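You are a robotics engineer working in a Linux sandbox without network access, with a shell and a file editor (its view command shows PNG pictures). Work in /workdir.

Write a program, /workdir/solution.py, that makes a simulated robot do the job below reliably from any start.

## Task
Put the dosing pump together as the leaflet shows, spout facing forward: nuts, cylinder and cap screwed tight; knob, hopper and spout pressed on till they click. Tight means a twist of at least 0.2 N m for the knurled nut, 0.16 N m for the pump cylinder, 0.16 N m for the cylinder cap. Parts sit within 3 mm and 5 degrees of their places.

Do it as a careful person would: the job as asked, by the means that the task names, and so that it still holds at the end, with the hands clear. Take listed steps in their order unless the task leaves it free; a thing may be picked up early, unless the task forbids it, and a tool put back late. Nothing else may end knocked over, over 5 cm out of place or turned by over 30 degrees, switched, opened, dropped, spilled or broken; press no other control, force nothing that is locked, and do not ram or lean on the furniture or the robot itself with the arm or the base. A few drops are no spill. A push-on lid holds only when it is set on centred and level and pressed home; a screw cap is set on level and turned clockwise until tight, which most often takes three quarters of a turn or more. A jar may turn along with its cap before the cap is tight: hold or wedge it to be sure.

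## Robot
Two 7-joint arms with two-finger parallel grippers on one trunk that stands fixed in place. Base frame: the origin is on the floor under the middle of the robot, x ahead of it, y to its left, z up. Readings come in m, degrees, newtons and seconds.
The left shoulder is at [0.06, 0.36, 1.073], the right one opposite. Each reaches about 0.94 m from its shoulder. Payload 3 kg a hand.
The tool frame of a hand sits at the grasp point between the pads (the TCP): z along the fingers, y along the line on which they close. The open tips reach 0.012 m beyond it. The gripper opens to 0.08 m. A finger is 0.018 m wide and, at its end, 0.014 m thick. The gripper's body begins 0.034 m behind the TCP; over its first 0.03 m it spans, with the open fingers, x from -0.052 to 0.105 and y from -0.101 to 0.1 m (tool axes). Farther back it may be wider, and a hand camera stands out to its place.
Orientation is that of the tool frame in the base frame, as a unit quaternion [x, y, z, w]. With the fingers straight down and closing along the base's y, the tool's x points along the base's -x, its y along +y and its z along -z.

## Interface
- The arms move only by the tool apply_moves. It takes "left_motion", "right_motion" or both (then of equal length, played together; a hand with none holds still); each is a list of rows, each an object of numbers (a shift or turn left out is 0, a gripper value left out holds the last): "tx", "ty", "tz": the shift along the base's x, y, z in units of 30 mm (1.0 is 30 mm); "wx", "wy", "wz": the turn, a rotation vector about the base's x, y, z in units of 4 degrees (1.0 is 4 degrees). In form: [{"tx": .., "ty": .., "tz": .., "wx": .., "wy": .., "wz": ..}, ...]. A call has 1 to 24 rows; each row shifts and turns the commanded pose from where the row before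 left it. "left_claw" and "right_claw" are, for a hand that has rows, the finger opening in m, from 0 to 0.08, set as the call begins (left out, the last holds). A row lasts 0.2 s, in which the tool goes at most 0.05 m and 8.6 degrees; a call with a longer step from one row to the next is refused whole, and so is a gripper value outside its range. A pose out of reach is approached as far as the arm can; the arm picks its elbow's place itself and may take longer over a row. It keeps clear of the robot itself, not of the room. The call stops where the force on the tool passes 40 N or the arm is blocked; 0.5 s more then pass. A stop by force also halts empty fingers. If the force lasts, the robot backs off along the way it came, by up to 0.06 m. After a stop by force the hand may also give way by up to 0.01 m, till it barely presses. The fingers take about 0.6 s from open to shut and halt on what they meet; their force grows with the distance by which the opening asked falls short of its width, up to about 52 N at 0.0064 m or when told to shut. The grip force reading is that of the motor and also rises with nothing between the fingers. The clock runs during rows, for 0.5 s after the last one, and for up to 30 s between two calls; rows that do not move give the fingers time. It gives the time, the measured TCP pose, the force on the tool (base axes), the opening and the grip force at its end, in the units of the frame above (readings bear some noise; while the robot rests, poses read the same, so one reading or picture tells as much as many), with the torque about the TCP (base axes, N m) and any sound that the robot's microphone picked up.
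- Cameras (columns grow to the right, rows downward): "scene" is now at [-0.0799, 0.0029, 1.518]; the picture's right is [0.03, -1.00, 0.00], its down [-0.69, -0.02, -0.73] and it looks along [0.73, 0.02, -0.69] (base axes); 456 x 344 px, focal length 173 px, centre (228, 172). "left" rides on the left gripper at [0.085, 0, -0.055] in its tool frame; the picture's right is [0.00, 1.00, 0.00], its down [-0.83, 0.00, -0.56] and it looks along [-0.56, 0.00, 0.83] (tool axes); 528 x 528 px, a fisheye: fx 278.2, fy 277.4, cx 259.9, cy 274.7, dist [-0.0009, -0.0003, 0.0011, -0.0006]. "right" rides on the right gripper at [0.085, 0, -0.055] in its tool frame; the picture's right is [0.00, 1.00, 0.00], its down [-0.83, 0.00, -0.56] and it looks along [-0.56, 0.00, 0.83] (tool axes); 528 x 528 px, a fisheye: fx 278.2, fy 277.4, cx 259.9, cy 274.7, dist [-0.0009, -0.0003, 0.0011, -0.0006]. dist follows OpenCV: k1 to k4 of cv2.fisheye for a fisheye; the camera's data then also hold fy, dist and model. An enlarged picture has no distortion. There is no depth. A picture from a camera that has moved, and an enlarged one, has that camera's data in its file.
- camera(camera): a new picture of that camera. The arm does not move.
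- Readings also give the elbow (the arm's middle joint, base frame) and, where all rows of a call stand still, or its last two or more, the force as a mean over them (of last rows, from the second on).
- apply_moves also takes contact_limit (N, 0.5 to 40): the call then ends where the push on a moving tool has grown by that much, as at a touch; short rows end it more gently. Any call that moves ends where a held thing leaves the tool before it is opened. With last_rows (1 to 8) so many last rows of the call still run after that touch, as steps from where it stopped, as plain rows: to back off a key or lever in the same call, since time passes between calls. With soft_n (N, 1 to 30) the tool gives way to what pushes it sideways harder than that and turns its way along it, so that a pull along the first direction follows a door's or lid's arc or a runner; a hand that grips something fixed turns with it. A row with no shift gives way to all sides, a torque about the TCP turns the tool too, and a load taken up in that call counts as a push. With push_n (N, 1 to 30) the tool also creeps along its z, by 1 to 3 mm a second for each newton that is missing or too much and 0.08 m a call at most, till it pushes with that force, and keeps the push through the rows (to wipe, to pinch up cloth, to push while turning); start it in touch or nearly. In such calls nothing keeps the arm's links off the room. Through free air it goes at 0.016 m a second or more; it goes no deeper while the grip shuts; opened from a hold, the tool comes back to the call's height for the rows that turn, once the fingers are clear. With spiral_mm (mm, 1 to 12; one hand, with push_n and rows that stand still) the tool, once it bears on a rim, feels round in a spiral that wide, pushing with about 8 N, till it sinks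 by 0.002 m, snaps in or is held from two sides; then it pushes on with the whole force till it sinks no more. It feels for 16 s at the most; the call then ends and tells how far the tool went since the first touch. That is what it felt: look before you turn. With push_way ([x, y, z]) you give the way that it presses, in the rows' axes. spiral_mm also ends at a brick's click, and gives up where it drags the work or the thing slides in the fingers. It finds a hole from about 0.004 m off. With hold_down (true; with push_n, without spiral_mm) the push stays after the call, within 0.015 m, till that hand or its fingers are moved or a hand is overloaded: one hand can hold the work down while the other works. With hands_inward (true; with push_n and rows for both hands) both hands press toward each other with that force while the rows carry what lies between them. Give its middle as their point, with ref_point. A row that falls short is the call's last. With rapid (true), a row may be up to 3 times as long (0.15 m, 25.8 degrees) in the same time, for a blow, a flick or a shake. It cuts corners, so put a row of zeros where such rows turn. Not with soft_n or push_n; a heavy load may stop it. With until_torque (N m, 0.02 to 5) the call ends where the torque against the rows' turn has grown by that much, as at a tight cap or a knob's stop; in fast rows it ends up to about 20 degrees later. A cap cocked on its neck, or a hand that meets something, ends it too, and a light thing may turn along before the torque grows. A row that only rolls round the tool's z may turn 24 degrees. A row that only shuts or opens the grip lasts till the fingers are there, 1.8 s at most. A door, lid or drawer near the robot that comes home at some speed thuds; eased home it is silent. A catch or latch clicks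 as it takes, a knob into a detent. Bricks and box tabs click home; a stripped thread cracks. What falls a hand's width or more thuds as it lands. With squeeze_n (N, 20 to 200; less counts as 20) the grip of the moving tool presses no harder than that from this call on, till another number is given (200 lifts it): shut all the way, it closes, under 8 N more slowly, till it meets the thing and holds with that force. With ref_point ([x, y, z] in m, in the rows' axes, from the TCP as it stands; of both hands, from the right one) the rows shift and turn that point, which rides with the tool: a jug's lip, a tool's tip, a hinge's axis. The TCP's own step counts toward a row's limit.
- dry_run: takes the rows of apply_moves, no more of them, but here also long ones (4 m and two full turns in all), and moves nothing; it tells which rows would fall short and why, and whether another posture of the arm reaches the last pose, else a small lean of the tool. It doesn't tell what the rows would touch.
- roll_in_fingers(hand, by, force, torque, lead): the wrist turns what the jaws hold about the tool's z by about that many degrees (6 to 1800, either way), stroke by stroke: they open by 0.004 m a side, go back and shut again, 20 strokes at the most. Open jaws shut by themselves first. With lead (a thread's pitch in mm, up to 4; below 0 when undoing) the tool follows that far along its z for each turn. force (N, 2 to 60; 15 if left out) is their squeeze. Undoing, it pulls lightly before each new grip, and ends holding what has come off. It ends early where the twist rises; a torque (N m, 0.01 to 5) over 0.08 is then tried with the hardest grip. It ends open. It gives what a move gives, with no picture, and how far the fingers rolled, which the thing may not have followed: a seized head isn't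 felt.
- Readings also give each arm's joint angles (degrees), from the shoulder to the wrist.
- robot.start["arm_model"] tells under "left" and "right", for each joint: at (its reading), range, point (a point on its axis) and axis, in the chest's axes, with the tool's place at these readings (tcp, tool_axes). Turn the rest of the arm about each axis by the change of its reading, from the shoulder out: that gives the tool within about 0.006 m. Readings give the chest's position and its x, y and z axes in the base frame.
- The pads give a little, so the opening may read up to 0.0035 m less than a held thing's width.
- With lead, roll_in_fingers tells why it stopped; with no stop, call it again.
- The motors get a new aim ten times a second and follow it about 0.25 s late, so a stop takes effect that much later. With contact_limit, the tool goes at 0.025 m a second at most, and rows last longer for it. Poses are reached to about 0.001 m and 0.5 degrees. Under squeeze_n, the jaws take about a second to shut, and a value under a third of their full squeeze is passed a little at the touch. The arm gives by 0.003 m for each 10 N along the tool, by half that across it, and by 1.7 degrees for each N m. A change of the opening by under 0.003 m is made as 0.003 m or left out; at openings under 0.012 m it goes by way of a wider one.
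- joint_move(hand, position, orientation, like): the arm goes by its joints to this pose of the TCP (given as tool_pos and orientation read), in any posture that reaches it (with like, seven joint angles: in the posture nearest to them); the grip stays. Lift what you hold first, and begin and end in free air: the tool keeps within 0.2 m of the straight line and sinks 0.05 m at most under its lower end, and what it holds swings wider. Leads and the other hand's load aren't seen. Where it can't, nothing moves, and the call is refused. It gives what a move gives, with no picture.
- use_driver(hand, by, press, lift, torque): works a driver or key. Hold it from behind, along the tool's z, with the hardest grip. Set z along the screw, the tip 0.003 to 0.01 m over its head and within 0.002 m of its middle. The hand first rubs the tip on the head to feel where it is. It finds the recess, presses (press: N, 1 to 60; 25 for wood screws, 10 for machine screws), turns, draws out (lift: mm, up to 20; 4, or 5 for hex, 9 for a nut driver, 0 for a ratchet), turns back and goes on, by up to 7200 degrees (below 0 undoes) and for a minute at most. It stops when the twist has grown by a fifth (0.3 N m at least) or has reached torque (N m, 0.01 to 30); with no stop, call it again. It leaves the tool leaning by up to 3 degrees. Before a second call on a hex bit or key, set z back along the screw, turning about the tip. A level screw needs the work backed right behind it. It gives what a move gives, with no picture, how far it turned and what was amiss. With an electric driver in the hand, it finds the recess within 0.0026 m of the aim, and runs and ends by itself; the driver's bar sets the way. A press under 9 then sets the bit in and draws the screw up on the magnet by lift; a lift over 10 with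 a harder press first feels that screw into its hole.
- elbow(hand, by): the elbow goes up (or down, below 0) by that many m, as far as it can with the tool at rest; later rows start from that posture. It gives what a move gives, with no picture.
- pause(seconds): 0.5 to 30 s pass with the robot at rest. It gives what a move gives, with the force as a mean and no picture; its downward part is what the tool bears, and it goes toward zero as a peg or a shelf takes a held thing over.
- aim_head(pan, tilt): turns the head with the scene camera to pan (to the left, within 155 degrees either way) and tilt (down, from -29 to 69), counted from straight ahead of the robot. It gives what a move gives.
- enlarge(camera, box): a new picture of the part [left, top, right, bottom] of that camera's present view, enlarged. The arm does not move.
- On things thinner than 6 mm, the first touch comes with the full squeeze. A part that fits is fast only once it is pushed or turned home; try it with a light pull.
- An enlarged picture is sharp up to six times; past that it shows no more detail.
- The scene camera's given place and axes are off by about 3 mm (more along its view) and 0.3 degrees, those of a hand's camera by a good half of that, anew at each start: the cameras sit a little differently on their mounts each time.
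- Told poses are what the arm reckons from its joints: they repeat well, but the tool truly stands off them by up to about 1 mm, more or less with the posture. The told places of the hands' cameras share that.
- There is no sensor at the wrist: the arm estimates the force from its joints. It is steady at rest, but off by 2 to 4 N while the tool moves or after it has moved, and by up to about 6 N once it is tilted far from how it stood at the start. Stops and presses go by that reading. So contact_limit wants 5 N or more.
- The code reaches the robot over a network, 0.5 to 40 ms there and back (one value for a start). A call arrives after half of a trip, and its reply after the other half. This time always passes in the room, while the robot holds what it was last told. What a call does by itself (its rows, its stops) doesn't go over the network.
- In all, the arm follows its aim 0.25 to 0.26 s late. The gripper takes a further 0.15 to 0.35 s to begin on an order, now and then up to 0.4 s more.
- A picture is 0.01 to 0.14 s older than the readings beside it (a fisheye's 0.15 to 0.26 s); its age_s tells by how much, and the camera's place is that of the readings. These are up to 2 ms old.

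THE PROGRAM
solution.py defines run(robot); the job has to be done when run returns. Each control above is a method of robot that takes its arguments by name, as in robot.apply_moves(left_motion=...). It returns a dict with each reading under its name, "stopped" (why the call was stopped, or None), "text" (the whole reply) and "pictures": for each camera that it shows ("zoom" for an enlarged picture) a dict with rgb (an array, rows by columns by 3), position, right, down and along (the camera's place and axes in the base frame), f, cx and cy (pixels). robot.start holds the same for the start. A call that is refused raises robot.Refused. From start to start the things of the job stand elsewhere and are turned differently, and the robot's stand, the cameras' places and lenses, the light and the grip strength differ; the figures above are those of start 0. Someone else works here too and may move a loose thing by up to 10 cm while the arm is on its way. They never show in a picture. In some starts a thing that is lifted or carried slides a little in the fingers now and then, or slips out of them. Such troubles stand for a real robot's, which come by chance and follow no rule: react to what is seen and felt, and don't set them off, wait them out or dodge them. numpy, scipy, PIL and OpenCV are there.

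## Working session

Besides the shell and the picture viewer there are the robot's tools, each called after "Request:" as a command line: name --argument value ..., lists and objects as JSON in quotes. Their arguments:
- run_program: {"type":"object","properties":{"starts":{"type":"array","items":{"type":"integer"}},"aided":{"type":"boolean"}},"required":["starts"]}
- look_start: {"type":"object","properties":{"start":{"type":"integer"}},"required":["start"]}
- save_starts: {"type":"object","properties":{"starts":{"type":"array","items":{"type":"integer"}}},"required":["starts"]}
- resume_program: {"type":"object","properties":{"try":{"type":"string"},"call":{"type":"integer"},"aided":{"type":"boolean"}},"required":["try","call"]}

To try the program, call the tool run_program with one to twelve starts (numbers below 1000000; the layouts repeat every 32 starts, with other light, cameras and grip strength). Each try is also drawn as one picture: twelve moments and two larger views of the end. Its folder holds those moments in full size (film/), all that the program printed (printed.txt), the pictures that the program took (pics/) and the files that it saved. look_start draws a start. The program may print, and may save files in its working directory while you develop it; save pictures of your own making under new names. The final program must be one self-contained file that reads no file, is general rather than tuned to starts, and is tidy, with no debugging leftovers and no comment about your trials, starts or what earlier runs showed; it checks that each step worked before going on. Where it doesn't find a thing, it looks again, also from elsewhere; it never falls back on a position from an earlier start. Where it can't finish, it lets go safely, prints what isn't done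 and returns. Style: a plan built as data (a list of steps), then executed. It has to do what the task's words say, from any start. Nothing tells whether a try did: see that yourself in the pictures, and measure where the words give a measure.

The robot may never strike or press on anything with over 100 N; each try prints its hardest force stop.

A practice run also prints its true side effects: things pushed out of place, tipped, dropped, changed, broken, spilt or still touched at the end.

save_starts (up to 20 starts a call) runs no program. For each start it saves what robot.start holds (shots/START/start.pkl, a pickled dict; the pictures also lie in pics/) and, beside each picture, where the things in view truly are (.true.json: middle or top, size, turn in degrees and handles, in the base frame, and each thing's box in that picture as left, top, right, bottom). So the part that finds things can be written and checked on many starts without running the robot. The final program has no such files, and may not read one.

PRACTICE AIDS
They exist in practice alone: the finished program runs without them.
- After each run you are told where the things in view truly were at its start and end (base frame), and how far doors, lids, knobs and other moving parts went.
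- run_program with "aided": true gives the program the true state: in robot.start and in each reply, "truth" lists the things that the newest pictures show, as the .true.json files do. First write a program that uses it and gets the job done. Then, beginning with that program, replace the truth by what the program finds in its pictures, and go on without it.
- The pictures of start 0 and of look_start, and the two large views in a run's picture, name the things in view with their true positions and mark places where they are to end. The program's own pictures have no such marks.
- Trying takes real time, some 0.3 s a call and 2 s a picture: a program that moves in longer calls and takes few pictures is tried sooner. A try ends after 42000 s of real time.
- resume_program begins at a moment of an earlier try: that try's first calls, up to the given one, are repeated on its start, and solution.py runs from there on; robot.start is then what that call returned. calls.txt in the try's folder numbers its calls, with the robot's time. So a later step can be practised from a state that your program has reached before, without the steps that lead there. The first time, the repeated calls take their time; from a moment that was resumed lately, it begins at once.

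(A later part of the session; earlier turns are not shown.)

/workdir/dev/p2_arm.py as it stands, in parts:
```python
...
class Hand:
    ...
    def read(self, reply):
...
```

```bash
cd /workdir && sed -n 520,1041p dev/p3_job.py
```

```text
            poses = places @ resting(model, np.zeros(3), pointing(0, lean) @ grip[:3, :3])
            tools = poses @ inverse(grip)
            drop = np.max([0 * fixed, 8 * MM - bench.headroom(carried(tools, BODY_POINTS)),
                           MM - bench.headroom(carried(tools, finger_points(width)))], 0)
            tools[:, 2, 3] += drop
            hull = carried(poses, part.hull())
            cost = (fixed + hand.drawbacks(tools, width, posts) + (slant / 11) ** 2 + abs(lean) / 40
                    + (drop / (5 * MM if model.squat or model.length or lying else 1.5 * MM)) ** 2
                    + lack(gaps(hull, posts), 22 * MM, 4 * MM)
                    + lack(hand.reach_to_spare(drawn_back(tools, 20 * MM)), 8 * MM, 3 * MM))
            if lying:
                top = poses[:, 0, 2] + 1j * poses[:, 1, 2]
                cost += 18 + (np.angle(top / flat(hand.shoulder - spots[0][0]), deg=True) / 45) ** 2
            elif model.period:
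                yaws = np.degrees(np.arctan2(poses[:, 1, 0], poses[:, 0, 0]))
                cost += lack(-np.abs(wrapped(yaws - yaw_of(bench.stand), model.period)), -60, 20 if model.length else 100)
                cost += lack(bench.headroom(hull), -MM, 0.5 * MM)
            options.append((cost.min(), tools[np.argmin(cost)]))
    return min(options, key=lambda option: option[0])


def set_down(bench, hand):
    """Lets go of the hand's load on a free spot."""
    part, grip = hand.load.part, hand.load.grip
    _, goal = way_down(bench, hand, part, grip, free_spots(bench, hand, part))
    if goal is None:
        raise Setback(f"the {part.kind} can't be set down")
    above = raised(frame(place_of(goal), pointing(heading(goal))), 80 * MM)
    bench.use(hand).travel(above)
    hand.travel(raised(goal, 35 * MM))
    hand.move(raised(goal, -MM), contact_limit=8, still=1)
    if hand.pose[2, 3] > goal[2, 3] + 15 * MM:
        raise Setback(f"the {part.kind} met something on its way down")
    hand.load = None
    bench.loose.insert(0, Part(part.kind, hand.pose @ grip, doubted=True))
    hand.move(claw=hand.width + 12 * MM, still=1)
    clear = drawn_back(hand.aim, 20 * MM)
    hand.move(clear, raised(clear, 20 * MM + part.model.height), firmly=True)
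    hand.travel(raised(frame(place_of(hand.aim), above[:3, :3]), 0))


def best_move(bench, part, posts):
    """The cost, the hand and the hold of the best way to take a part up and set it down better."""
    options = [(np.inf, None, None)]
    for hand in bench.hands:
        picks = []
        for holds in part.holds():
            poses = part.pose @ holds
            holds = holds[(poses[:, 2, 2] < -0.55) & (hand.reach_to_spare(poses) > 0)]
            if len(holds):
                cost = cost_of_taking(bench, hand, part, holds, posts)
                picks.append((cost.min(), holds[np.argmin(cost)]))
        spots = free_spots(bench, hand, part) if picks else None
        for cost, hold in sorted(picks, key=lambda pick: pick[0]):
            if cost < min(6 * HOPELESS, *(option[0] for option in options)):
                grasp = drawn_back(hold, shortfall(bench, part, (part.pose @ hold)[None])[0])
                options.append((cost + way_down(bench, hand, part, inverse(grasp), spots)[0], hand, hold))
    return min(options, key=lambda option: option[0])


def rearrange(bench, part):
    """Sets down better a part that can't be mounted from where it lies, or else moves what is in its way."""
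    cost, hand, hold = best_move(bench, part, bench.posts(part))
    options = [(cost, part, hand, hold)]
    for other in bench.loose if cost > 1.5 * HOPELESS else ():
        if other is not part and apart(place_of(other.pose), place_of(part.pose)) < 0.15:
            then = best_move(bench, part, bench.posts(part, other))[0]
            if then < cost - 15:
                first, hand, hold = best_move(bench, other, bench.posts(other))
                options.append((first + then + 5, other, hand, hold))
    cost, chosen, hand, hold = min(options, key=lambda option: option[0])
    if cost > 8 * HOPELESS:
        part.doubted = True
        raise Setback(f"no hand gets at the {part.kind}")
    pick_up(bench, hand, chosen, hold)
    set_down(bench, hand)


# ---------------------------------------------------------------- steps

class Survey:
    """Calibrates the cameras and finds the trays, the parts and the stand."""

    def __str__(self):
        return "finding the parts"

    def do(self, bench):
        for hand, plates in ((bench.right, False), (bench.left, True)):
            bench.use(hand).travel(frame((0.72, 0.39 if plates else -0.22, 1.02), pointing(0)), claw=0.08)
            hand.calibrate()
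            view = hand.view()
            bench.note_front(view)
            kinds = [kind for kind in GRIPS if bool(MODELS[kind].length) == plates]
            tray = bench.note_tray(hand.side, view)
            bench.note_parts(hand, kinds, tray)
            bench.note_rests(tray)
        bench.find_stand()
        corners = [MODELS["stand"].box(bench.stand, 0), MODELS["tray"].box(bench.trays["right"], 0)]
        bench.back = np.max(corners, (0, 1))[0] + 30 * MM


class BringNear:
    """Draws the stand by its studs to where the arms can work on it with the tool upright.

    Points of the table are complex numbers here. A stand that is pulled by one stud trails
    behind it like a cart, with TRAIL for its wheelbase."""
    TRAIL = 0.2
    SIDES = np.array([-1, 1])[:, None, None]
    WAYS = np.exp(1j * np.radians(np.arange(0, 360, 15)))[:, None]
    LENGTHS = np.arange(1, 11) * 0.02
    RIM = np.r_[np.add.outer((-60j, 60j), np.linspace(-120, 120, 13)).ravel(),
                np.add.outer((-120, 120), np.linspace(-40j, 40j, 5)).ravel()] * MM

    def __str__(self):
        return "bringing the stand within reach"

    def room(self, bench, centres, axes):
        """How far the stand keeps from the trays, from parts outside them and from tipping over the table's edge."""
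        rim = centres[..., None] + axes[..., None] * self.RIM
        strays = [post for part in bench.loose if part.pose[2, 3] < TRAY for post in part.posts()]
        return np.min([15 * MM + 3 * (rim.real.min(-1) - bench.front)]
                      + [outside(tray, rim).min(-1) for tray in bench.trays.values()]
                      + [np.abs(rim - flat(post)).min(-1) - post[2] for post in strays], 0)

    @staticmethod
    def awkwardness(bench, cover, centres, axes):
        """The cost of working on the stand there: for reach and for turning the cover to fit it."""
        left, right = bench.hands
        studs = np.max([np.abs(centres + u * MM * axes - flat(right.shoulder)) for u in (-STUD, STUD)], 0)
        rolls = [np.angle(axis / (centre - flat(left.shoulder)), deg=True) + 45
                 for centre, axis in ((centres, axes), (flat(place_of(cover)), flat(cover[:, 0])))]
        return (lack(-studs, -0.775, 5 * MM) + lack(-np.abs(centres - flat(left.shoulder)), -0.77, 5 * MM)
                + np.min([strain(rolls[0] + flip) + strain(rolls[1] + flip) for flip in (0, 180)], 0).clip(0, 14))

    def pulls(self, bench, centre, axis):
        """Where each pull (by side, way and length) takes the stand, and what it costs."""
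        end = axis * self.SIDES
        angle = np.angle(end / self.WAYS)
        after = self.WAYS * np.exp(2j * np.arctan(np.tan(angle / 2) * np.exp(-self.LENGTHS / self.TRAIL)))
        start = centre + STUD * MM * end
        finish = start + self.WAYS * self.LENGTHS
        centres, axes = finish - STUD * MM * after, after * self.SIDES
        wanted = min(15 * MM, self.room(bench, np.array(centre), np.array(axis)))
        tightest = np.minimum.accumulate(self.room(bench, centres, axes), -1)
        stretch = np.min([np.maximum(np.abs(start - flat(hand.shoulder)), np.abs(finish - flat(hand.shoulder)))
                          for hand in bench.hands], 0)
        cost = (3 + 8 * self.LENGTHS + lack(tightest, wanted, 4 * MM) + lack(-stretch, -0.785, 4 * MM)
                + lack(-np.abs(angle), -1.8, 0.2))
        return np.stack([centres, axes, cost], -1).reshape(-1, 3)

    def best_pull(self, bench):
        """The stud and the shift that begin the best way of up to three pulls; None if the stand may stay."""
        cover = bench.find("cover").pose
        centre, axis = flat(place_of(bench.stand)), flat(bench.stand[:, 0])
        least, choice = self.awkwardness(bench, cover, centre, axis), None
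        ends = self.pulls(bench, centre, axis)
        firsts = np.arange(len(ends))
        for pulls_left in (2, 1, 0):
            costs, awkward = ends[:, 2].real, self.awkwardness(bench, cover, ends[:, 0], ends[:, 1])
            index = np.argmin(costs + awkward)
            if costs[index] + awkward[index] < least:
                least, choice = costs[index] + awkward[index], firsts[index]
            order = [i for i in np.argsort(costs + 0.3 * np.sqrt(awkward))[:20000] if costs[i] + 3 < least]
            if not order or not pulls_left:
                break
            cells = np.round(ends[order, 0] / 0.025) + 1000 * np.round(np.angle(ends[order, 1]) / 0.2)
            order = np.array(order)[np.sort(np.unique(cells, return_index=True)[1])[:150]]
            ends = np.vstack([self.pulls(bench, *ends[i, :2]) + (0, 0, costs[i]) for i in order])
            firsts = np.repeat(firsts[order], len(ends) // len(order))
        if choice is None:
            return None
        side, way, length = np.unravel_index(choice, (2, len(self.WAYS), len(self.LENGTHS)))
        shift = self.WAYS[way, 0] * self.LENGTHS[length]
        return STUD * self.SIDES[side, 0, 0], np.array([shift.real, shift.imag, 0])

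    @staticmethod
    def pull(bench, u, shift):
        stud, posts = place_of(bench.site(u, 60)), bench.posts()
        posts = posts[np.linalg.norm(posts[:, :2] - stud[:2], axis=1) > MM]
        poses = np.array([frame(stud, pointing(yaw)) for yaw in range(0, 360, 10)])
        across = np.abs(poses[:, :3, 0] @ shift) / np.linalg.norm(shift)
        costs = np.array([np.max([hand.drawbacks(frame(share * shift) @ poses, 0.04, posts) for share in (0, 0.5, 1)], 0)
                          + 2 * across + np.abs(hand.roll(poses) - hand.wrist) / 200 + 2 * (hand is not bench.busy)
                          for hand in bench.hands])
        which, index = np.unravel_index(np.argmin(costs), costs.shape)
        hand = bench.use(bench.hands[which])
        hand.travel(raised(poses[index], 60 * MM), claw=0.04)
        bench.measure_stand(hand, stud + lattice((-60, 60), (-60, 60), (-46, 19)))
        grasp = frame(place_of(bench.site(u, 60)), poses[index, :3, :3])
        if hand.move(raised(grasp, 40 * MM), grasp, contact_limit=8):
            raise Setback("the fingers met something on the way to the stud")
        hand.close_on(7.5 * MM, 200)
        hand.move(raised(grasp, 8 * MM), frame(shift + 8 * MM * UP) @ grasp, contact_limit=36)
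        hand.move(frame((*hand.aim[:2, 3], grasp[2, 3]), grasp[:3, :3]), stride=4 * MM)
        hand.move(claw=0.04, still=1)
        bench.stand = frame(place_of(hand.pose) - place_of(grasp)) @ bench.stand
        hand.rise(45 * MM)

    def do(self, bench):
        for _ in range(6):
            pull = self.best_pull(bench)
            if pull is None:
                return
            self.pull(bench, *pull)
            bench.find_stand()


def best_of(bench, poses, width, posts, watched=None):
    """The hand, and which of these tool poses, with the fewest drawbacks."""
    costs = np.array([hand.drawbacks(poses, width, posts, watched) + np.abs(hand.roll(poses) - hand.wrist) / 100
                      + 5 * (hand is not bench.busy) for hand in bench.hands])
    which, index = np.unravel_index(np.argmin(costs), costs.shape)
    if costs.min() > 2 * HOPELESS:
        raise Setback("no hand gets there")
    return bench.use(bench.hands[which]), index


def hand_over(bench, part, height, width, above=35):
    """Brings a hand upright over a fitted part and measures the stand there.

    Gives the hand, and its pose with the TCP on the part's axis at this height (mm) over the table."""
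    u = part.pose[0, 3] / MM
    poses = np.array([frame(place_of(bench.site(u, height)), pointing(yaw)) for yaw in range(0, 360, 5)])
    hand, index = best_of(bench, poses, width, bench.posts(part), moved(bench.stand @ part.pose, UP * part.model.height))
    hand.travel(raised(poses[index], above * MM), claw=width)
    bench.measure_stand(hand, part.model.box(bench.stand @ part.pose, 18 * MM), without=part)
    return hand, frame(place_of(bench.site(u, height)), poses[index, :3, :3])


def push_down(bench, part, depths):
    """Pushes on a fitted part with the fingertips, by these further depths (mm) or till it clicks."""
    top = (part.pose[2, 3] + part.model.height) / MM
    hand, pose = hand_over(bench, part, top + 12, max(0, GRIPS[part.kind].width - 16) * MM)
    hand.settle(raised(pose, 12 * MM))
    hand.clicked, bias = False, hand.force
    hand.rise(-16 * MM, contact_limit=8)
    for depth in depths:
        giving = np.clip(hand.force - bias, -10, 10) * (0.15 * MM, 0.15 * MM, 0)
        if hand.clicked or hand.move(frame(giving - depth * MM * UP) @ hand.aim, stride=9 * MM, firmly=True):
            break
    hand.move(frame((*hand.aim[:2, 3], pose[2, 3] + 35 * MM), hand.aim[:3, :3]), still=2)
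    hand.resume_aim()
    return hand.clicked


class Align:
    """Turns a part about its axis till it faces the stand's front; once it has clicked, it won't turn."""

    def __str__(self):
        return "turning it to face forward"

    def do(self, bench, part):
        grip, holds = GRIPS[part.kind], np.vstack(part.holds())
        for _ in range(0 if part.fast else 3):
            hand, index = best_of(bench, bench.stand @ part.pose @ holds, part.opening, bench.posts(part))
            hand.travel(raised(bench.stand @ part.pose @ holds[index], 40 * MM), claw=part.opening)
            seen, wanted = bench.inspect(hand, part), bench.stand @ part.pose
            error = 0 if seen is None else wrapped(yaw_of(seen) - yaw_of(wanted))
            if abs(error) < 2:
                return
            grasp = wanted @ upright((0, 0, 0), error) @ holds[index]
            hand.move(raised(grasp, 25 * MM))
            if hand.move(grasp, contact_limit=8):
                raise Setback(f"the fingers met something on the way to the {part.kind}")
            hand.close_on(grip.width * MM, grip.squeeze)
            hand.move(wanted @ holds[index], still=1)
            hand.move(claw=hand.width + 10 * MM, still=1)


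class Press:
    """Presses a part on till it clicks."""

    def __str__(self):
        return "pressing it on"

    def do(self, bench, part):
        part.fast = part.fast or push_down(bench, part, (4, 4, 4, 3, 9))
        if not part.fast:
            raise Setback(f"the {part.kind} didn't click")


@dataclass
class Screw:
    """Runs a part down its thread in long strokes of the wrist, then tightens it to the torque."""
    height: float   # of the TCP over the table, mm
    degrees: float  # about how far it turns
    pitch: float
    torque: float
    STROKE = 264

    def __str__(self):
        return "screwing it tight"

    def do(self, bench, part):
        opening = (GRIPS[part.kind].width + 10) * MM
        hand, pose = hand_over(bench, part, self.height, opening)
        hand.move(raised(pose, 25 * MM))
        hand.settle(pose)
        back = hand.wrist - self.STROKE / 2
        for _ in range(int(self.degrees / self.STROKE) + 1):
            hand.spin(back, claw=opening)
            back = -self.STROKE
            if hand.spin(self.STROKE, claw=0, squeeze_n=22, until_torque=0.45):
                break
        hand.spin(hand.wrist, claw=opening)
        tight = any(hand.screw_home(self.torque, self.pitch) for _ in range(3))
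        hand.rise(40 * MM, claw=opening, still=2)
        hand.resume_aim()
        if not tight:
            raise Setback(f"the {part.kind} didn't come tight")


@dataclass
class Mount:
    """Brings a part to its place; heights are those of its foot over the table, in mm."""
    kind: str
    u: float        # its place along the stand
    entry: float    # where it meets what guides it
    release: float  # where it is let go
    home: float     # where it ends
    finish: tuple = ()  # what is done to it then
    pin: str = ""   # the pin that it is aimed at, if it goes over one
    slack: float = 2.5  # how far over its home it may stay

    def __str__(self):
        side = "" if self.u == 0 else " on the IN side" if self.u < 0 else " on the OUT side"
        return ", ".join([f"setting the {self.kind} in{side}", *map(str, self.finish)])

    def choose(self, bench, part):
        """The cost, the hand, its hold and the part's turn at its place that have the fewest drawbacks."""
        grip, posts = GRIPS[self.kind], bench.posts(part)
        options = [(np.inf,)]
        for hand in () if part.fallen else bench.hands:
            for holds in part.holds():
                picks, places = part.pose @ holds, bench.site(self.u, self.release) @ holds
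                if min(hand.reach_to_spare(picks).max(), hand.reach_to_spare(places).max()) < 0:
                    continue
                picking = cost_of_taking(bench, hand, part, holds, posts) + abs(lean_of(holds[0])) / 12
                placing = hand.drawbacks(places, (grip.width + 10) * MM, posts, place_of(bench.site(self.u, self.entry)))
                cost = picking[:, None] + placing + np.abs(hand.roll(picks)[:, None] - hand.roll(places)) / 100
                i, j = np.unravel_index(np.argmin(cost), cost.shape)
                options.append((cost[i, j], hand, holds[i], holds[j] @ inverse(holds[i])))
        return min(options, key=lambda option: option[0])

    def take(self, bench):
        for bearable in HOPELESS * np.array([1, 2, 2, 2]):
            part = bench.find(self.kind)
            cost, *choice = self.choose(bench, part)
            if cost < bearable:
                hand, hold, turning = choice
                pick_up(bench, hand, part, hold)
                hand.load.goal = frame((self.u * MM, 0, self.home * MM)) @ turning
                return hand
            rearrange(bench, part)
        raise Setback(f"no hand can take the {self.kind} to its place")

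    def aim(self, bench, hand):
        """Carries the part over its place, and measures both; gives the part's pose at the entry."""
        load, model = hand.load, MODELS[self.kind]
        entry = raised(load.goal, (self.entry - self.home) * MM)
        hover = raised(bench.stand @ entry, 25 * MM)
        if model.length:
            hover = min((hover @ frame((0, side * 65 * MM, -8 * MM)) for side in (-1, 1)),
                        key=lambda pose: apart(place_of(pose), hand.shoulder))
        hand.travel(hover @ inverse(load.grip))
        bench.measure_load(hand)
        if model.length:
            picture = bench.measure_stand(hand, model.box(bench.site(0, 14), 30 * MM))
        else:
            picture = bench.measure_stand(hand, moved(bench.stand @ entry, lattice((-32, 32), (-32, 32), -8)))
        entry = bench.stand @ entry
        if self.pin:
            pin = min((bench.site(u, self.entry) for u in ((-STUD, STUD) if model.length else [self.u])),
                      key=lambda pose: apart(place_of(pose), picture.eye))
            tip = fit([picture], group([PINS[self.pin]]), pin, (1.5 * MM, 1.5 * MM, 0.03 * MM, 0.3, 0.3, 1e-3), 2 * MM)
            if tip.support > 0.35:
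                entry[:2, 3] += tip.pose[:2, 3] - pin[:2, 3]
        return entry

    def lower(self, bench, hand, pose, height):
        """Lowers the part from a pose to a height (mm), and wiggles it off what it catches on.

        Gives the pose into which its guides have led it, or None if it stays caught."""
        part, bottom, caught = hand.load.part, TABLE + height * MM, pose[2, 3]

        def tool_at(z):
            return frame((*pose[:2, 3], z), pose[:3, :3]) @ inverse(hand.load.grip)

        for radius, swinging in ((2, True), (2, False), (3, True), (3, False), (0, False)):
            hand.move(tool_at(bottom - 1.2 * MM), contact_limit=14 if part.model.length else 9, still=1)
            if part.model.length:
                bench.measure_load(hand)
            now = hand.pose @ hand.load.grip
            spine = moved(now, part.spine())
            highest, low_end = spine[:, 2].max(), spine[np.argmin(spine[:, 2])]
            if highest < caught - 1.5 * MM:
                pose, caught = levelled(now), highest
            if highest < bottom + 1.8 * MM:
                return pose
            if radius:
                hand.move(tool_at(highest + 0.5 * MM), contact_limit=25)
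                one_end_in = highest > low_end[2] + 2.5 * MM
                hand.wiggle(4 * MM, radius * MM, low_end if swinging and one_end_in else None, contact_limit=25)
        return None

    def set_in(self, bench):
        hand = bench.busy
        if hand.load and (hand.load.goal is None or hand.load.tries == 2):
            set_down(bench, hand)
        if not hand.load:
            hand = self.take(bench)
        hand.load.tries += 1
        entry, plate = self.aim(bench, hand), MODELS[self.kind].length > 0
        if plate:
            hand.move(raised(entry, 17 * MM) @ inverse(hand.load.grip))
        hand.settle(raised(entry, 4 * MM) @ inverse(hand.load.grip))
        hand.clicked, pose = False, entry
        for height in (*(STUD_STAGES if plate else ()), self.release):
            pose = self.lower(bench, hand, pose, height)
            if pose is None:
                hand.rise(entry[2, 3] + 8 * MM - (hand.pose @ hand.load.grip)[2, 3], contact_limit=25)
                raise Setback(f"the {self.kind} didn't go in")
        part = Part(self.kind, hand.load.goal, hand.clicked)
        bench.fitted.append(part)
        hand.load = None
        hand.move(claw=hand.width + 10 * MM, still=1)
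        hand.rise((110 if plate else 35) * MM, still=2)
        hand.resume_aim()
        return part

    def locate(self, bench, part, hand=None):
        """Where the part sits on the stand, at a second look if need be; if it isn't there, it counts as fallen."""
        for _ in range(2):
            hand = hand or hand_over(bench, part, self.entry + 30, 0.08, 70 if part.model.length else 0)[0]
            seen = bench.inspect(hand, part)
            if seen is not None:
                return seen
            bench.snags.append(hand.pose)
            hand = None
        bench.fitted.remove(part)
        bench.lose(self.kind, bench.stand @ part.pose)
        raise Setback(f"the {self.kind} is not at its place")

    def check(self, bench, part):
        """Makes sure that the part is at home; one that only has to be set in is else taken out again."""
        seen = self.locate(bench, part, bench.busy)
        if moved(seen, part.spine())[:, 2].max() > TABLE + (self.home + self.slack) * MM:
            if not self.finish:
                bench.fitted.remove(part)
                bench.loose.insert(0, Part(self.kind, seen))
            raise Setback(f"the {self.kind} sits too high")
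        if part.model.nozzle and abs(wrapped(yaw_of(seen) - yaw_of(bench.stand))) > 5:
            raise Setback(f"the {self.kind} doesn't face forward")

    def do(self, bench):
        part = next((part for part in bench.fitted if part.kind == self.kind and abs(part.pose[0, 3] - self.u * MM) < MM), None)
        if part is None:
            part = self.set_in(bench)
        else:
            self.locate(bench, part)
        for action in self.finish:
            action.do(bench, part)
        self.check(bench, part)


SCREW_NUT = Screw(height=84, degrees=2200, pitch=1.25, torque=0.3)
SCREW_CYLINDER = Screw(height=128, degrees=720, pitch=1.5, torque=0.25)
SCREW_CAP = Screw(height=144, degrees=720, pitch=1.5, torque=0.25)
PLAN = [
    Survey(),
    BringNear(),
    Mount("block", 0, entry=79, release=14, home=14, pin="stud"),
    Mount("seat", -PORT, entry=44, release=38, home=26),
    Mount("seat", PORT, entry=44, release=38, home=26),
    Mount("ball", -PORT, entry=47, release=47, home=32),
    Mount("ball", PORT, entry=47, release=47, home=32),
    Mount("gasket", 0, entry=79, release=55.5, home=44, pin="stud", slack=9),
    Mount("cover", 0, entry=79, release=47, home=47, pin="stud"),
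    Mount("nut", -STUD, entry=79, release=75, home=67, pin="stud", finish=(SCREW_NUT,)),
    Mount("nut", STUD, entry=79, release=75, home=67, pin="stud", finish=(SCREW_NUT,)),
    Mount("cylinder", 0, entry=67, release=61, home=57, finish=(SCREW_CYLINDER,)),
    Mount("piston", 0, entry=133, release=72, home=72),
    Mount("cap", 0, entry=172, release=128, home=124, pin="rod", finish=(SCREW_CAP,)),
    Mount("knob", 0, entry=172, release=165, home=164, pin="rod", finish=(Press(),)),
    Mount("hopper", -PORT, entry=67, release=58, home=57, finish=(Press(),)),
    Mount("spout", PORT, entry=67, release=58, home=57, finish=(Align(), Press())),
]
ATTEMPTS = 10


def carry_out(step, bench, refused):
    """Does a step, with further attempts after setbacks; tells whether it is done."""
    bench.snags.clear()
    for attempt in range(ATTEMPTS):
        try:
            if attempt:
                bench.recover()
            step.do(bench)
            return True
        except (Setback, refused) as trouble:
            print(f"Setback in {step}: {trouble}")
        except Lost as trouble:
            print(f"Giving up {step}: {trouble}")
            break
    return False


def run(robot):
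    bench = Bench(robot)
    remaining = list(PLAN)
    while remaining and carry_out(remaining[0], bench, robot.Refused):
        print(f"Done: {remaining.pop(0)}")
    for step in remaining:
        print(f"Not done: {step}")
    try:
        if remaining:
            bench.recover()
        if bench.busy and bench.busy.load:
            set_down(bench, bench.busy)
        bench.use(None)
    except (Setback, robot.Refused) as trouble:
        print(f"Not done: taking the hands away ({trouble})")
```

```bash
cd /workdir && cat dev/hook.py dev/x20.py tools/dev.sh tools/mk.sh; cat /tmp/cfg.py
```

```text
# ================================================================ development hook (not part of the final program)
import os, pickle, time as _time
np.set_printoptions(precision=4, suppress=True, linewidth=200)
_LOG = open("log.txt", "w", buffering=1)
_G = dict(n=0, t=0.0, truth=None, pic=0, bench=None, fits=[], picture=None, depth=0)
print_ = print
def log(*a):
    _log_fits(); print_(f"[{_G['n']:4d} {_G['t']:6.1f}]", *a, file=_LOG)
def _mm(v, d=1): return np.round(np.asarray(v, float) / MM, d).tolist()

class Spy:
    def __init__(self, robot): self._r = robot; self.start = robot.start; self.Refused = robot.Refused
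    def __getattr__(self, name):
        f = getattr(self._r, name)
        def call(**kw):
            _G['n'] += 1
            try: reply = f(**kw)
            except self.Refused as e:
                log('REFUSED', name, e); raise
            if 'truth' in reply and name in ('camera', 'enlarge'): _G['truth'] = reply['truth']
            if name in ('camera', 'enlarge'):
                _G['data'] = reply['pictures']['zoom' if name == 'enlarge' else kw['camera']]
                return reply
            t0, _G['t'] = _G['t'], reply.get('t', _G['t'])
            side = kw.get('hand') or ('left' if 'left_motion' in kw else 'right')
            rows = kw.get(side + '_motion', [])
            opts = {k.replace(side + '_', ''): (round(v, 4) if isinstance(v, float) else v) for k, v in kw.items() if not k.endswith('_motion') and k != 'hand'}
            pose = frame(reply[side + '_tool_pos'], Rotation.from_quat(reply[side + '_orientation']).as_matrix())
            extra = [l[:260] for l in reply['text'].split('\n') if l.strip() and not l.startswith(('t:', 'left_', 'right_', 'left joints', 'right joints', 'chest', 'head'))]
            log(f"  {side[0].upper()} {name[:5]} r{len(rows)} dt{_G['t'] - t0:.1f}", opts or '', _mm(pose[:3, 3]), f"y{heading(pose):.0f} l{lean_of(pose):.0f} q7 {reply[side + '_joint angles'][6]:.0f} ez{reply[side + '_elbow'][2]:.2f}",
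                'F', reply[side + '_force'], f"T{reply[side + '_wrist_torque'][2]:.2f}", f"w{reply[side + '_width'] / MM:.1f}", *extra)
            return reply
        return call

def _state(b):
    P = lambda p: (p.kind, p.pose.copy(), p.fast, p.stray, p.doubted)
    return dict(stand=b.stand, loose=[P(p) for p in b.loose], fitted=[P(p) for p in b.fitted], last_seen=dict(b.last_seen), trays=dict(b.trays), front=b.front, back=b.back, snags=list(b.snags), terraces=list(b.terraces), stand_moved=b.stand_moved,
                busy=b.busy and b.busy.side,
                hands=[dict({k: v for k, v in h.__dict__.items() if k not in ('robot', 'bench', 'lens', 'load')}, lens=dict(h.lens.__dict__, rgb=np.zeros((528, 528, 0))),
                            load=h.load and (P(h.load.part), h.load.grip, h.load.goal)) for h in b.hands])
def _restore(robot, s):
    b = Bench.__new__(Bench); hs = []
    for d in s['hands']:
        h = Hand.__new__(Hand); h.__dict__.update(d); h.robot, h.bench = robot, b
        h.lens = Picture.__new__(Picture); h.lens.__dict__.update(d['lens'])
        h.load = d['load'] and Load(Part(*d['load'][0]), *d['load'][1:]); hs.append(h)
    b.hands = b.left, b.right = tuple(hs)
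    b.busy = s['busy'] and getattr(b, s['busy'])
    b.stand, b.last_seen, b.trays, b.front = s['stand'], s['last_seen'], s['trays'], s['front']
    b.back = s.get('back', 0.95)
    b.snags, b.stand_moved, b.terraces = s.get('snags', []), s.get('stand_moved', False), s.get('terraces', [])
    b.loose, b.fitted = ([Part(*p[:4], len(p) > 4 and p[4] is True) for p in s[k]] for k in ('loose', 'fitted'))
    return b

def _flush():
    _log_fits()
    p = _G['picture']
    if p is None: return
    im = np.clip(p.rgb * 175, 0, 255).astype(np.uint8)[:, :, ::-1].copy()
    raw = im.copy()
    for model, seen, points in _G['fits']:
        for q in p.project(points): cv2.circle(im, tuple(np.round(q).astype(int).tolist()), 1, (255, 0, 255) if seen.support > .3 else (0, 200, 255), -1)
    cv2.imwrite(f"v/{_G['pic']:03d}.jpg", im, [1, 85])
    _G['picture'], _G['fits'] = None, []

def _watch(name):
    old = getattr(Hand, name)
    def new(self, *a):
        _flush()
        p = old(self, *a)
        _G['pic'] += 1; _G['picture'] = p
        d = dict(_G['data']); d['rgb'] = cv2.imencode('.png', np.asarray(d['rgb']), [16, 1])[1]
        pickle.dump(dict(data=d, pose=p.pose, side=self.side, state=_state(_G['bench']), truth=_G['truth'], n=_G['n']), open(f"v/{_G['pic']:03d}.pkl", 'wb'))
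        log(f"picture {_G['pic']} {self.side} {name} f{p.focal[0]:.0f}")
        return p
    setattr(Hand, name, new)
_watch('view'); _watch('closeup')

def _true(kind, near):
    ts = [t for t in _G['truth'] or [] if t['name'].split()[-1].rstrip('0123456789_') == kind or t['name'].split()[1:2] == [kind]]
    return min(ts, key=lambda t: apart(t['centre'], near)) if ts else None
def _against(kind, pose):
    t = _true(kind, place_of(pose))
    if t is None: return ''
    m = MODELS[kind]
    c = moved(pose, (0, -0.0205 if kind == 'spout' else 0, m.height / 2))
    return f"| err {_mm(c[:2] - t['centre'][:2])} z {_mm(pose[2, 3] - t['foot_top_z'][0])} yaw {wrapped(yaw_of(pose) - t['yaw'], m.period) if m.period else 0:.1f} tilt {t.get('tilt')}"

_fit = fit
_BEST = {}
def _log_fits():
    for kind, (score, text, drawn) in _BEST.items():
        print_(f"[{_G['n']:4d} {_G['t']:6.1f}]", text, file=_LOG)
        p, model, seen = drawn
        if _G['picture'] is not None and p.rgb is _G['picture'].rgb:
            _G['fits'].append((model, seen, moved(seen.pose, outline(p, model, seen.pose)[0])))
    _BEST.clear()
def fit(pictures, model, guess, spread=None, slide=3 * MM, axes=None):
    seen = _fit(pictures, model, guess, spread, slide, axes)
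    if _G['depth'] >= 10: return seen
    picture = pictures[-1]
    kind = next((k for k, m in MODELS.items() if m.shapes is model.shapes), None)
    if kind is None and model.shapes[0] is MODELS['stand']: kind = 'stand'
    score = seen.score if _G['depth'] else seen.support
    if (score > 0.2 or not _G['depth']) and score >= _BEST.get(kind, [0])[0]:
        _BEST[kind] = (score, f"    fit {kind} sup {seen.support:.2f} col {seen.colour:.2f} m {seen.merit:.0f} at {_mm(place_of(seen.pose))} yaw {yaw_of(seen.pose):.1f} tilt {tilt_of(seen.pose):.1f} shift {_mm(place_of(seen.pose) - place_of(guess))} "
                       + (_against(kind, seen.pose) if kind and kind != 'tray' else ''), (picture, model, seen))
    return seen
def _deep(f):
    def g(*a, **k):
        _G['depth'] += 1
        try: return f(*a, **k)
        finally: _G['depth'] -= 1
    return g
detect = _deep(detect)
_detect_stray = detect_stray
def _true_stray(kind, model, pose):
    c = moved(pose, (0, -0.0205 if kind == 'spout' else 0, model.height / 2))
    t = _true(kind, c)
    return '| no truth' if t is None else f"| err {_mm(c - t['centre'], 0)} tilt {t.get('tilt')}"
def detect_stray(pictures, model, area, floor, is_new, count):
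    _G['depth'] += 10; t = _time.process_time()
    try: found = _detect_stray(pictures, model, area, floor, is_new, count)
    finally: _G['depth'] -= 10
    kind, seen = next(k for k, m in MODELS.items() if m is model), best(found, 'merit')
    if found:
        log(f"    fit stray {kind} x{len(pictures)} m {sorted((round(s.merit) for s in found), reverse=True)} sup {seen.support:.2f} col {seen.colour:.2f} mid {_mm(middle_of(model, seen.pose), 0)} tilt {tilt_of(seen.pose):.0f}",
            _true_stray(kind, model, seen.pose), f"cpu {_time.process_time() - t:.1f}")
        _G['fits'].append((model, seen, moved(seen.pose, outline(pictures[-1], model, seen.pose)[0])))
    return found
_best_move, _set_down, _choose = best_move, set_down, Mount.choose
def best_move(bench, part, posts):
    t = _time.process_time(); r = _best_move(bench, part, posts)
    log(f"plan move {part.kind} tilt {tilt_of(part.pose):.0f} at {_mm(middle_of(part.model, part.pose), 0)} cost {r[0]:.1f}",
        r[1] and f"{r[1].side} lean {lean_of(part.pose @ r[2]):.0f} heading {heading(part.pose @ r[2]):.0f} waist {r[2][2, 3] / MM:.0f}", f"cpu {_time.process_time() - t:.1f}")
    return r
def set_down(bench, hand):
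    log('set down', hand.load.part.kind); _set_down(bench, hand); log('is down', _mm(place_of(bench.loose[0].pose), 0), f"tilt {tilt_of(bench.loose[0].pose):.0f}")
def _choose_logged(self, bench, part):
    r = _choose(self, bench, part); log(f"plan mount {part.kind} tilt {tilt_of(part.pose):.0f} cost {r[0]:.1f}"); return r
Mount.choose = _choose_logged

_print = print
def print(*a, **k):
    if not str(a[0]).startswith(('Done', 'Not done')) or 'spout' in str(a[0]): _print(*[str(x)[:130] for x in a], **k)
    if 'file' not in k: log('>>>', *a)

_carry_out = carry_out
def carry_out(step, bench, refused):
    _G['bench'] = bench
    index = next(i for i, s in enumerate(_FULL) if s is step)
    pickle.dump(dict(_state(bench), step=index, n=_G['n']), open(f"s{index:02d}.pkl", 'wb'))
    log(f"=== step {index}: {step}   cpu {_time.process_time():.0f} wall {_time.time() - _G['t0']:.0f}")
    return _carry_out(step, bench, refused)

_FULL, _run, _Bench = list(PLAN), run, Bench
def run(robot):
    global Bench
    os.makedirs('v', exist_ok=True); _G['t0'] = _time.time()
    spy = Spy(robot)
    if RESUME:
        s = pickle.load(open(RESUME, 'rb')); _G['n'] = s['n']
        b = _restore(spy, s); Bench = lambda robot: b
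        PLAN[:] = PLAN[s['step']:LAST]
    else:
        PLAN[:] = PLAN[:LAST]
    try: _run(spy)
    finally:
        _flush(); log(f"end cpu {_time.process_time():.0f} wall {_time.time() - _G['t0']:.0f}")
RESUME, LAST = None, None
# practice experiment: open the fingers once on the way with some of the parts, and let the program recover
_aim, _done, _rng = Mount.aim, set(), []
def _dropping_aim(self, bench, hand):
    if not _rng: _rng.append(np.random.default_rng(int(abs(bench.stand[0, 3]) * 1e6)))
    rng, key = _rng[0], (self.kind, self.u)
    if key in _done: return _aim(self, bench, hand)
    _done.add(key)
    if rng.random() > CHANCE.get(self.kind, 0): return _aim(self, bench, hand)
    play = hand.play
    def cut(rows, **options):
        k = int(rng.integers(1, max(2, int(0.8 * len(rows)) - 2)))
        play(rows[:k])
        hand.read(hand.robot.apply_moves(**{f'{hand.side}_motion': (rows[k:k + 2] + [{}] * 2), f'{hand.side}_claw': min(0.08, hand.width + 0.016)}))
        hand.aim = hand.pose.copy()
        raise Setback('FORCED DROP')
    hand.play = cut
    try: return _aim(self, bench, hand)
    finally: del hand.play
Mount.aim = _dropping_aim
_suspects = Bench.suspects
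def _few_suspects(self, kind):
    for part in _suspects(self, kind):
        yield part
def _lookouts(self, near, old=Bench.lookouts):
    for i, x in enumerate(old(self, near)):
        if i == LOOKS: return
        yield x
Bench.lookouts = _lookouts
for _s in PLAN:
    if getattr(_s, 'kind', '') == 'nut' and not SCREW_NUTS: _s.finish, _s.home, _s.slack = (), 73, 5
_carry = carry_out
def carry_out(step, bench, refused):
    t = _G['t']; n = len(_SAID); ok = _carry(step, bench, refused)
    if len(_SAID) > n: _print(getattr(step, 'kind', step), 'ok' if ok else 'FAILED', f"{_G['t'] - t:.0f}s", '|'.join(_SAID[n:]))
    if not ok and getattr(step, 'kind', '') in ('ball', 'nut', 'knob', 'hopper', 'spout'):
        try: bench.recover()
        except Setback: pass
        return True
    return ok
_SAID = []
def print(*a, **k):
    log('>>>', *a)
    if str(a[0]).startswith(('Setback', 'Giving')): _SAID.append(str(a[0]).split(': ', 1)[1][:44].replace('FORCED DROP', 'F'))
#!/bin/bash
# dev.sh [last_step] [resume_pickle]
cd /workdir; cat dev/p1_vision.py dev/p2_arm.py dev/p3_job.py dev/hook.py > solution.py
[ -n "$1" ] && echo "LAST = $1" >> solution.py
[ -n "$2" ] && echo "RESUME = '$2'" >> solution.py
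python3 -c "import ast;ast.parse(open('/workdir/solution.py').read())"
#!/bin/bash
# mk.sh files... -> solution.py
cat "$@" > /workdir/solution.py
CHANCE = dict(block=.3, seat=.3, ball=.3, gasket=.4, cover=.4, nut=.4, cylinder=.7, piston=.8, cap=.6, knob=.6, hopper=.7, spout=.9); LOOKS = 4; SCREW_NUTS = False
```

```bash
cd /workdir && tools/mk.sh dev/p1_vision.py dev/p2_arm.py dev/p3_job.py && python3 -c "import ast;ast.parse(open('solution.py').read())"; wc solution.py
```

```text
  2140  13264 105583 solution.py
```

Request:
run_program --starts '[40,41,42,43]'

```text
start 40: the program ran to its end; ended at 915 s after 482 calls; force stops 0; side effects: none; picture: runs/040_start40/film.png
truly, at the start (base frame, m): pump stand middle [0.795, 0.14, 0.78], turned 74.0 degrees; valve block middle [0.804, 0.541, 0.76], turned -25.0 degrees; pump gasket middle [0.771, 0.468, 0.758], turned -25.0 degrees; valve cover middle [0.737, 0.394, 0.755], turned -25.0 degrees; valve seat middle [0.732, -0.064, 0.757], turned -87.0 degrees; valve ball middle [0.666, -0.067, 0.753], turned -87.0 degrees; valve seat middle [0.736, -0.139, 0.757], turned -87.0 degrees; valve ball middle [0.67, -0.143, 0.753], turned -87.0 degrees; pump piston middle [0.868, -0.133, 0.795], turned -87.0 degrees; knurled nut middle [0.674, -0.219, 0.754], turned -87.0 degrees; knurled nut middle [0.74, -0.215, 0.754], turned -87.0 degrees; pump cylinder middle [0.864, -0.057, 0.783], turned -87.0 degrees; cylinder cap middle [0.798, -0.06, 0.753], turned -87.0 degrees; piston knob middle [0.802, -0.136, 0.756], turned -87.0 degrees; pump hopper middle [0.872, -0.209, 0.791], turned -87.0 degrees; pump spout middle [0.801, -0.227, 0.767], turned 3.0 degrees
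truly, at the end (base frame, m): pump stand middle [0.641, 0.093, 0.78], turned 101.0 degrees; valve block middle [0.641, 0.094, 0.769], turned -79.0 degrees; pump gasket middle [0.641, 0.093, 0.785], turned -79.0 degrees; valve cover middle [0.641, 0.093, 0.797], turned 101.0 degrees; valve seat middle [0.631, 0.148, 0.778], turned -60.0 degrees; valve ball middle [0.631, 0.147, 0.78], turned -75.0 degrees; valve seat middle [0.652, 0.04, 0.778], turned -61.0 degrees; valve ball middle [0.653, 0.04, 0.78], turned -75.0 degrees; pump piston middle [0.642, 0.093, 0.862], turned -54.0 degrees; knurled nut middle [0.659, 0.001, 0.816], turned -97.0 degrees; knurled nut middle [0.623, 0.184, 0.816], turned -85.0 degrees; pump cylinder middle [0.641, 0.093, 0.835], turned -72.0 degrees; cylinder cap middle [0.641, 0.093, 0.872], turned -66.0 degrees; piston knob middle [0.642, 0.093, 0.915], turned -59.0 degrees; pump hopper middle [0.652, 0.039, 0.843], turned -59.0 degrees; pump spout middle [0.651, 0.151, 0.819], turned 103.0 degrees
Done: finding the parts
Done: bringing the stand within reach
Done: setting the block in
Done: setting the seat in on the IN side
Done: setting the seat in on the OUT side
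Done: setting the ball in on the IN side
Setback in setting the ball in on the OUT side: the ball is not where it was
Done: setting the ball in on the OUT side
Done: setting the gasket in
Setback in setting the cover in: stopped in row 3 (left hand): the held thing left the tool; the commanded pose is now the measured one
Done: setting the cover in
Done: setting the nut in on the IN side, screwing it tight
Done: setting the nut in on the OUT side, screwing it tight
Done: setting the cylinder in, screwing it tight
Done: setting the piston in
Done: setting the cap in, screwing it tight
Done: setting the knob in, pressing it on
Setback in setting the hopper in on the IN side, pressing it on: the hopper didn't go in
Done: setting the hopper in on the IN side, pressing it on
Done: setting the spout in on the OUT side, turning it to face forward, pressing it on

start 41: the program ran to its end; ended at 1983 s after 827 calls; force stops 0; side effects: none; picture: runs/040_start41/film.png
truly, at the start (base frame, m): pump stand middle [0.768, 0.026, 0.78], turned -6.0 degrees; valve block middle [0.684, 0.417, 0.76], turned 26.0 degrees; pump gasket middle [0.72, 0.345, 0.758], turned 26.0 degrees; valve cover middle [0.756, 0.272, 0.755], turned 26.0 degrees; valve seat middle [0.698, -0.208, 0.757], turned -84.0 degrees; valve ball middle [0.633, -0.215, 0.753], turned -84.0 degrees; valve seat middle [0.707, -0.283, 0.757], turned -84.0 degrees; valve ball middle [0.641, -0.291, 0.753], turned -84.0 degrees; pump piston middle [0.838, -0.269, 0.795], turned -84.0 degrees; knurled nut middle [0.65, -0.366, 0.754], turned -84.0 degrees; knurled nut middle [0.715, -0.359, 0.754], turned -84.0 degrees; pump cylinder middle [0.83, -0.193, 0.783], turned -84.0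 degrees; cylinder cap middle [0.764, -0.201, 0.753], turned -84.0 degrees; piston knob middle [0.773, -0.276, 0.756], turned -84.0 degrees; pump hopper middle [0.847, -0.344, 0.791], turned -84.0 degrees; pump spout middle [0.778, -0.367, 0.767], turned 6.0 degrees
truly, at the end (base frame, m): pump stand middle [0.669, -0.034, 0.78], turned 18.0 degrees; valve block middle [0.669, -0.034, 0.769], turned 18.0 degrees; pump gasket middle [0.669, -0.034, 0.785], turned 18.0 degrees; valve cover middle [0.669, -0.034, 0.797], turned 18.0 degrees; valve seat middle [0.721, -0.017, 0.778], turned -62.0 degrees; valve ball middle [0.617, -0.052, 0.78], turned -68.0 degrees; valve seat middle [0.617, -0.051, 0.778], turned -65.0 degrees; valve ball middle [0.722, -0.018, 0.78], turned -67.0 degrees; pump piston middle [0.669, -0.035, 0.862], turned -63.0 degrees; knurled nut middle [0.581, -0.063, 0.816], turned -73.0 degrees; knurled nut middle [0.757, -0.005, 0.816], turned -66.0 degrees; pump cylinder middle [0.669, -0.034, 0.835], turned -60.0 degrees; cylinder cap middle [0.669, -0.034, 0.872], turned -54.0 degrees; piston knob middle [0.669, -0.035, 0.915], turned -66.0 degrees; pump hopper middle [0.617, -0.051, 0.843], turned -68.0 degrees; pump spout middle [0.721, -0.317, 0.752], turned -75.0 degrees
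Done: finding the parts
Done: bringing the stand within reach
Done: setting the block in
Done: setting the seat in on the IN side
Done: setting the seat in on the OUT side
Done: setting the ball in on the IN side
Done: setting the ball in on the OUT side
Done: setting the gasket in
Done: setting the cover in
Done: setting the nut in on the IN side, screwing it tight
Done: setting the nut in on the OUT side, screwing it tight
Done: setting the cylinder in, screwing it tight
Done: setting the piston in
Done: setting the cap in, screwing it tight
Done: setting the knob in, pressing it on
Done: setting the hopper in on the IN side, pressing it on
Setback in setting the spout in on the OUT side, turning it to face forward, pressing it on: the spout didn't go in
Setback in setting the spout in on the OUT side, turning it to face forward, pressing it on: the spout didn't go in
Setback in setting the spout in on the OUT side, turning it to face forward, pressing it on: the spout met something on its way down
Setback in setting the spout in on the OUT side, turning it to face forward, pressing it on: stopped in row 13 (right hand): the arm was blocked (forearm on something outside); the commanded pose is now the measured one
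Setback in setting the spout in on the OUT side, turning it to face forward, pressing it on: no hand can take the spout to its place
Setback in setting the spout in on the OUT side, turning it to face forward, pressing it on: no hand can take the spout to its place
Setback in setting the spout in on the OUT side, turning it to face forward, pressing it on: stopped in row 11 (right hand): the held thing left the tool; the commanded pose is now the measured one
Setback in setting the spout in on the OUT side, turning it to face forward, pressing it on: stopped in row 13 (right hand): the arm was blocked (forearm on something outside); the commanded pose is now the measured one
Setback in setting the spout in on the OUT side, turning it to face forward, pressing it on: no hand can take the spout to its place
Setback in setting the spout in on the OUT side, turning it to face forward, pressing it on: stopped in row 3 (right hand): the held thing left the tool; the commanded pose is now the measured one
Not done: setting the spout in on the OUT side, turning it to face forward, pressing it on

start 42: the program ran to its end; ended at 740 s after 411 calls; force stops 1, the hardest at 42 N; side effects: none; picture: runs/040_start42/film.png
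truly, at the start (base frame, m): pump stand middle [0.801, 0.004, 0.78], turned 78.0 degrees; valve block middle [0.768, 0.39, 0.76], turned -2.0 degrees; pump gasket middle [0.765, 0.309, 0.758], turned -2.0 degrees; valve cover middle [0.761, 0.228, 0.755], turned -2.0 degrees; valve seat middle [0.721, -0.212, 0.757], turned -98.0 degrees; valve ball middle [0.656, -0.203, 0.753], turned -98.0 degrees; valve seat middle [0.711, -0.287, 0.757], turned -98.0 degrees; valve ball middle [0.646, -0.279, 0.753], turned -98.0 degrees; pump piston middle [0.842, -0.305, 0.795], turned -98.0 degrees; knurled nut middle [0.636, -0.354, 0.754], turned -98.0 degrees; knurled nut middle [0.701, -0.363, 0.754], turned -98.0 degrees; pump cylinder middle [0.852, -0.229, 0.783], turned -98.0 degrees; cylinder cap middle [0.787, -0.221, 0.753], turned -98.0 degrees; piston knob middle [0.777, -0.296, 0.756], turned -98.0 degrees; pump hopper middle [0.832, -0.38, 0.791], turned -98.0 degrees; pump spout middle [0.76, -0.385, 0.767], turned -8.0 degrees
truly, at the end (base frame, m): pump stand middle [0.659, -0.031, 0.78], turned 38.0 degrees; valve block middle [0.66, -0.031, 0.769], turned 38.0 degrees; pump gasket middle [0.659, -0.032, 0.785], turned 38.0 degrees; valve cover middle [0.659, -0.032, 0.797], turned 38.0 degrees; valve seat middle [0.703, 0.002, 0.778], turned -75.0 degrees; valve ball middle [0.616, -0.066, 0.78], turned -90.0 degrees; valve seat middle [0.617, -0.066, 0.778], turned -77.0 degrees; valve ball middle [0.703, 0.003, 0.78], turned -77.0 degrees; pump piston middle [0.659, -0.032, 0.862], turned -75.0 degrees; knurled nut middle [0.732, 0.027, 0.816], turned -98.0 degrees; knurled nut middle [0.586, -0.088, 0.816], turned -94.0 degrees; pump cylinder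 middle [0.659, -0.032, 0.835], turned -74.0 degrees; cylinder cap middle [0.659, -0.032, 0.872], turned -74.0 degrees; piston knob middle [0.659, -0.032, 0.915], turned -74.0 degrees; pump hopper middle [0.616, -0.066, 0.843], turned -75.0 degrees; pump spout middle [0.714, -0.014, 0.819], turned 38.0 degrees
Done: finding the parts
Done: bringing the stand within reach
Done: setting the block in
Done: setting the seat in on the IN side
Done: setting the seat in on the OUT side
Done: setting the ball in on the IN side
Done: setting the ball in on the OUT side
Setback in setting the gasket in: the jaws shut to 25 mm instead of 47 mm
Done: setting the gasket in
Done: setting the cover in
Done: setting the nut in on the IN side, screwing it tight
Done: setting the nut in on the OUT side, screwing it tight
Done: setting the cylinder in, screwing it tight
Done: setting the piston in
Done: setting the cap in, screwing it tight
Done: setting the knob in, pressing it on
Done: setting the hopper in on the IN side, pressing it on
Done: setting the spout in on the OUT side, turning it to face forward, pressing it on

start 43: the program ran to its end; ended at 914 s after 468 calls; force stops 0; side effects: none; picture: runs/040_start43/film.png
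truly, at the start (base frame, m): pump stand middle [0.697, 0.142, 0.78], turned -12.0 degrees; valve block middle [0.749, 0.492, 0.76], turned 3.0 degrees; pump gasket middle [0.753, 0.412, 0.758], turned 3.0 degrees; valve cover middle [0.757, 0.331, 0.755], turned 3.0 degrees; valve seat middle [0.723, -0.139, 0.757], turned -104.0 degrees; valve ball middle [0.659, -0.123, 0.753], turned -104.0 degrees; valve seat middle [0.705, -0.212, 0.757], turned -104.0 degrees; valve ball middle [0.641, -0.197, 0.753], turned -104.0 degrees; pump piston middle [0.833, -0.244, 0.795], turned -104.0 degrees; knurled nut middle [0.622, -0.27, 0.754], turned -104.0 degrees; knurled nut middle [0.686, -0.286, 0.754], turned -104.0 degrees; pump cylinder middle [0.851, -0.17, 0.783], turned -104.0 degrees; cylinder cap middle [0.787, -0.154, 0.753], turned -104.0 degrees; piston knob middle [0.769, -0.228, 0.756], turned -104.0 degrees; pump hopper middle [0.815, -0.318, 0.791], turned -104.0 degrees; pump spout middle [0.742, -0.315, 0.767], turned -14.0 degrees
truly, at the end (base frame, m): pump stand middle [0.661, 0.083, 0.78], turned -44.0 degrees; valve block middle [0.66, 0.084, 0.769], turned -44.0 degrees; pump gasket middle [0.661, 0.083, 0.785], turned -44.0 degrees; valve cover middle [0.661, 0.083, 0.797], turned -44.0 degrees; valve seat middle [0.7, 0.045, 0.778], turned -88.0 degrees; valve ball middle [0.621, 0.121, 0.78], turned -86.0 degrees; valve seat middle [0.621, 0.122, 0.778], turned -73.0 degrees; valve ball middle [0.7, 0.045, 0.78], turned -88.0 degrees; pump piston middle [0.661, 0.083, 0.862], turned -70.0 degrees; knurled nut middle [0.594, 0.147, 0.816], turned -92.0 degrees; knurled nut middle [0.727, 0.018, 0.816], turned -121.0 degrees; pump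 cylinder middle [0.661, 0.083, 0.835], turned -82.0 degrees; cylinder cap middle [0.661, 0.083, 0.872], turned -80.0 degrees; piston knob middle [0.661, 0.083, 0.915], turned -73.0 degrees; pump hopper middle [0.621, 0.121, 0.843], turned -73.0 degrees; pump spout middle [0.685, 0.03, 0.819], turned -47.0 degrees
Done: finding the parts
Done: bringing the stand within reach
Done: setting the block in
Done: setting the seat in on the IN side
Done: setting the seat in on the OUT side
Done: setting the ball in on the IN side
Done: setting the ball in on the OUT side
Done: setting the gasket in
Done: setting the cover in
Done: setting the nut in on the IN side, screwing it tight
Setback in setting the nut in on the OUT side, screwing it tight: stopped in row 5 (right hand): the held thing left the tool; the commanded pose is now the measured one
Done: setting the nut in on the OUT side, screwing it tight
Setback in setting the cylinder in, screwing it tight: stopped in row 4 (right hand): the held thing left the tool; the commanded pose is now the measured one
Done: setting the cylinder in, screwing it tight
Done: setting the piston in
Done: setting the cap in, screwing it tight
Done: setting the knob in, pressing it on
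Done: setting the hopper in on the IN side, pressing it on
Done: setting the spout in on the OUT side, turning it to face forward, pressing it on
```

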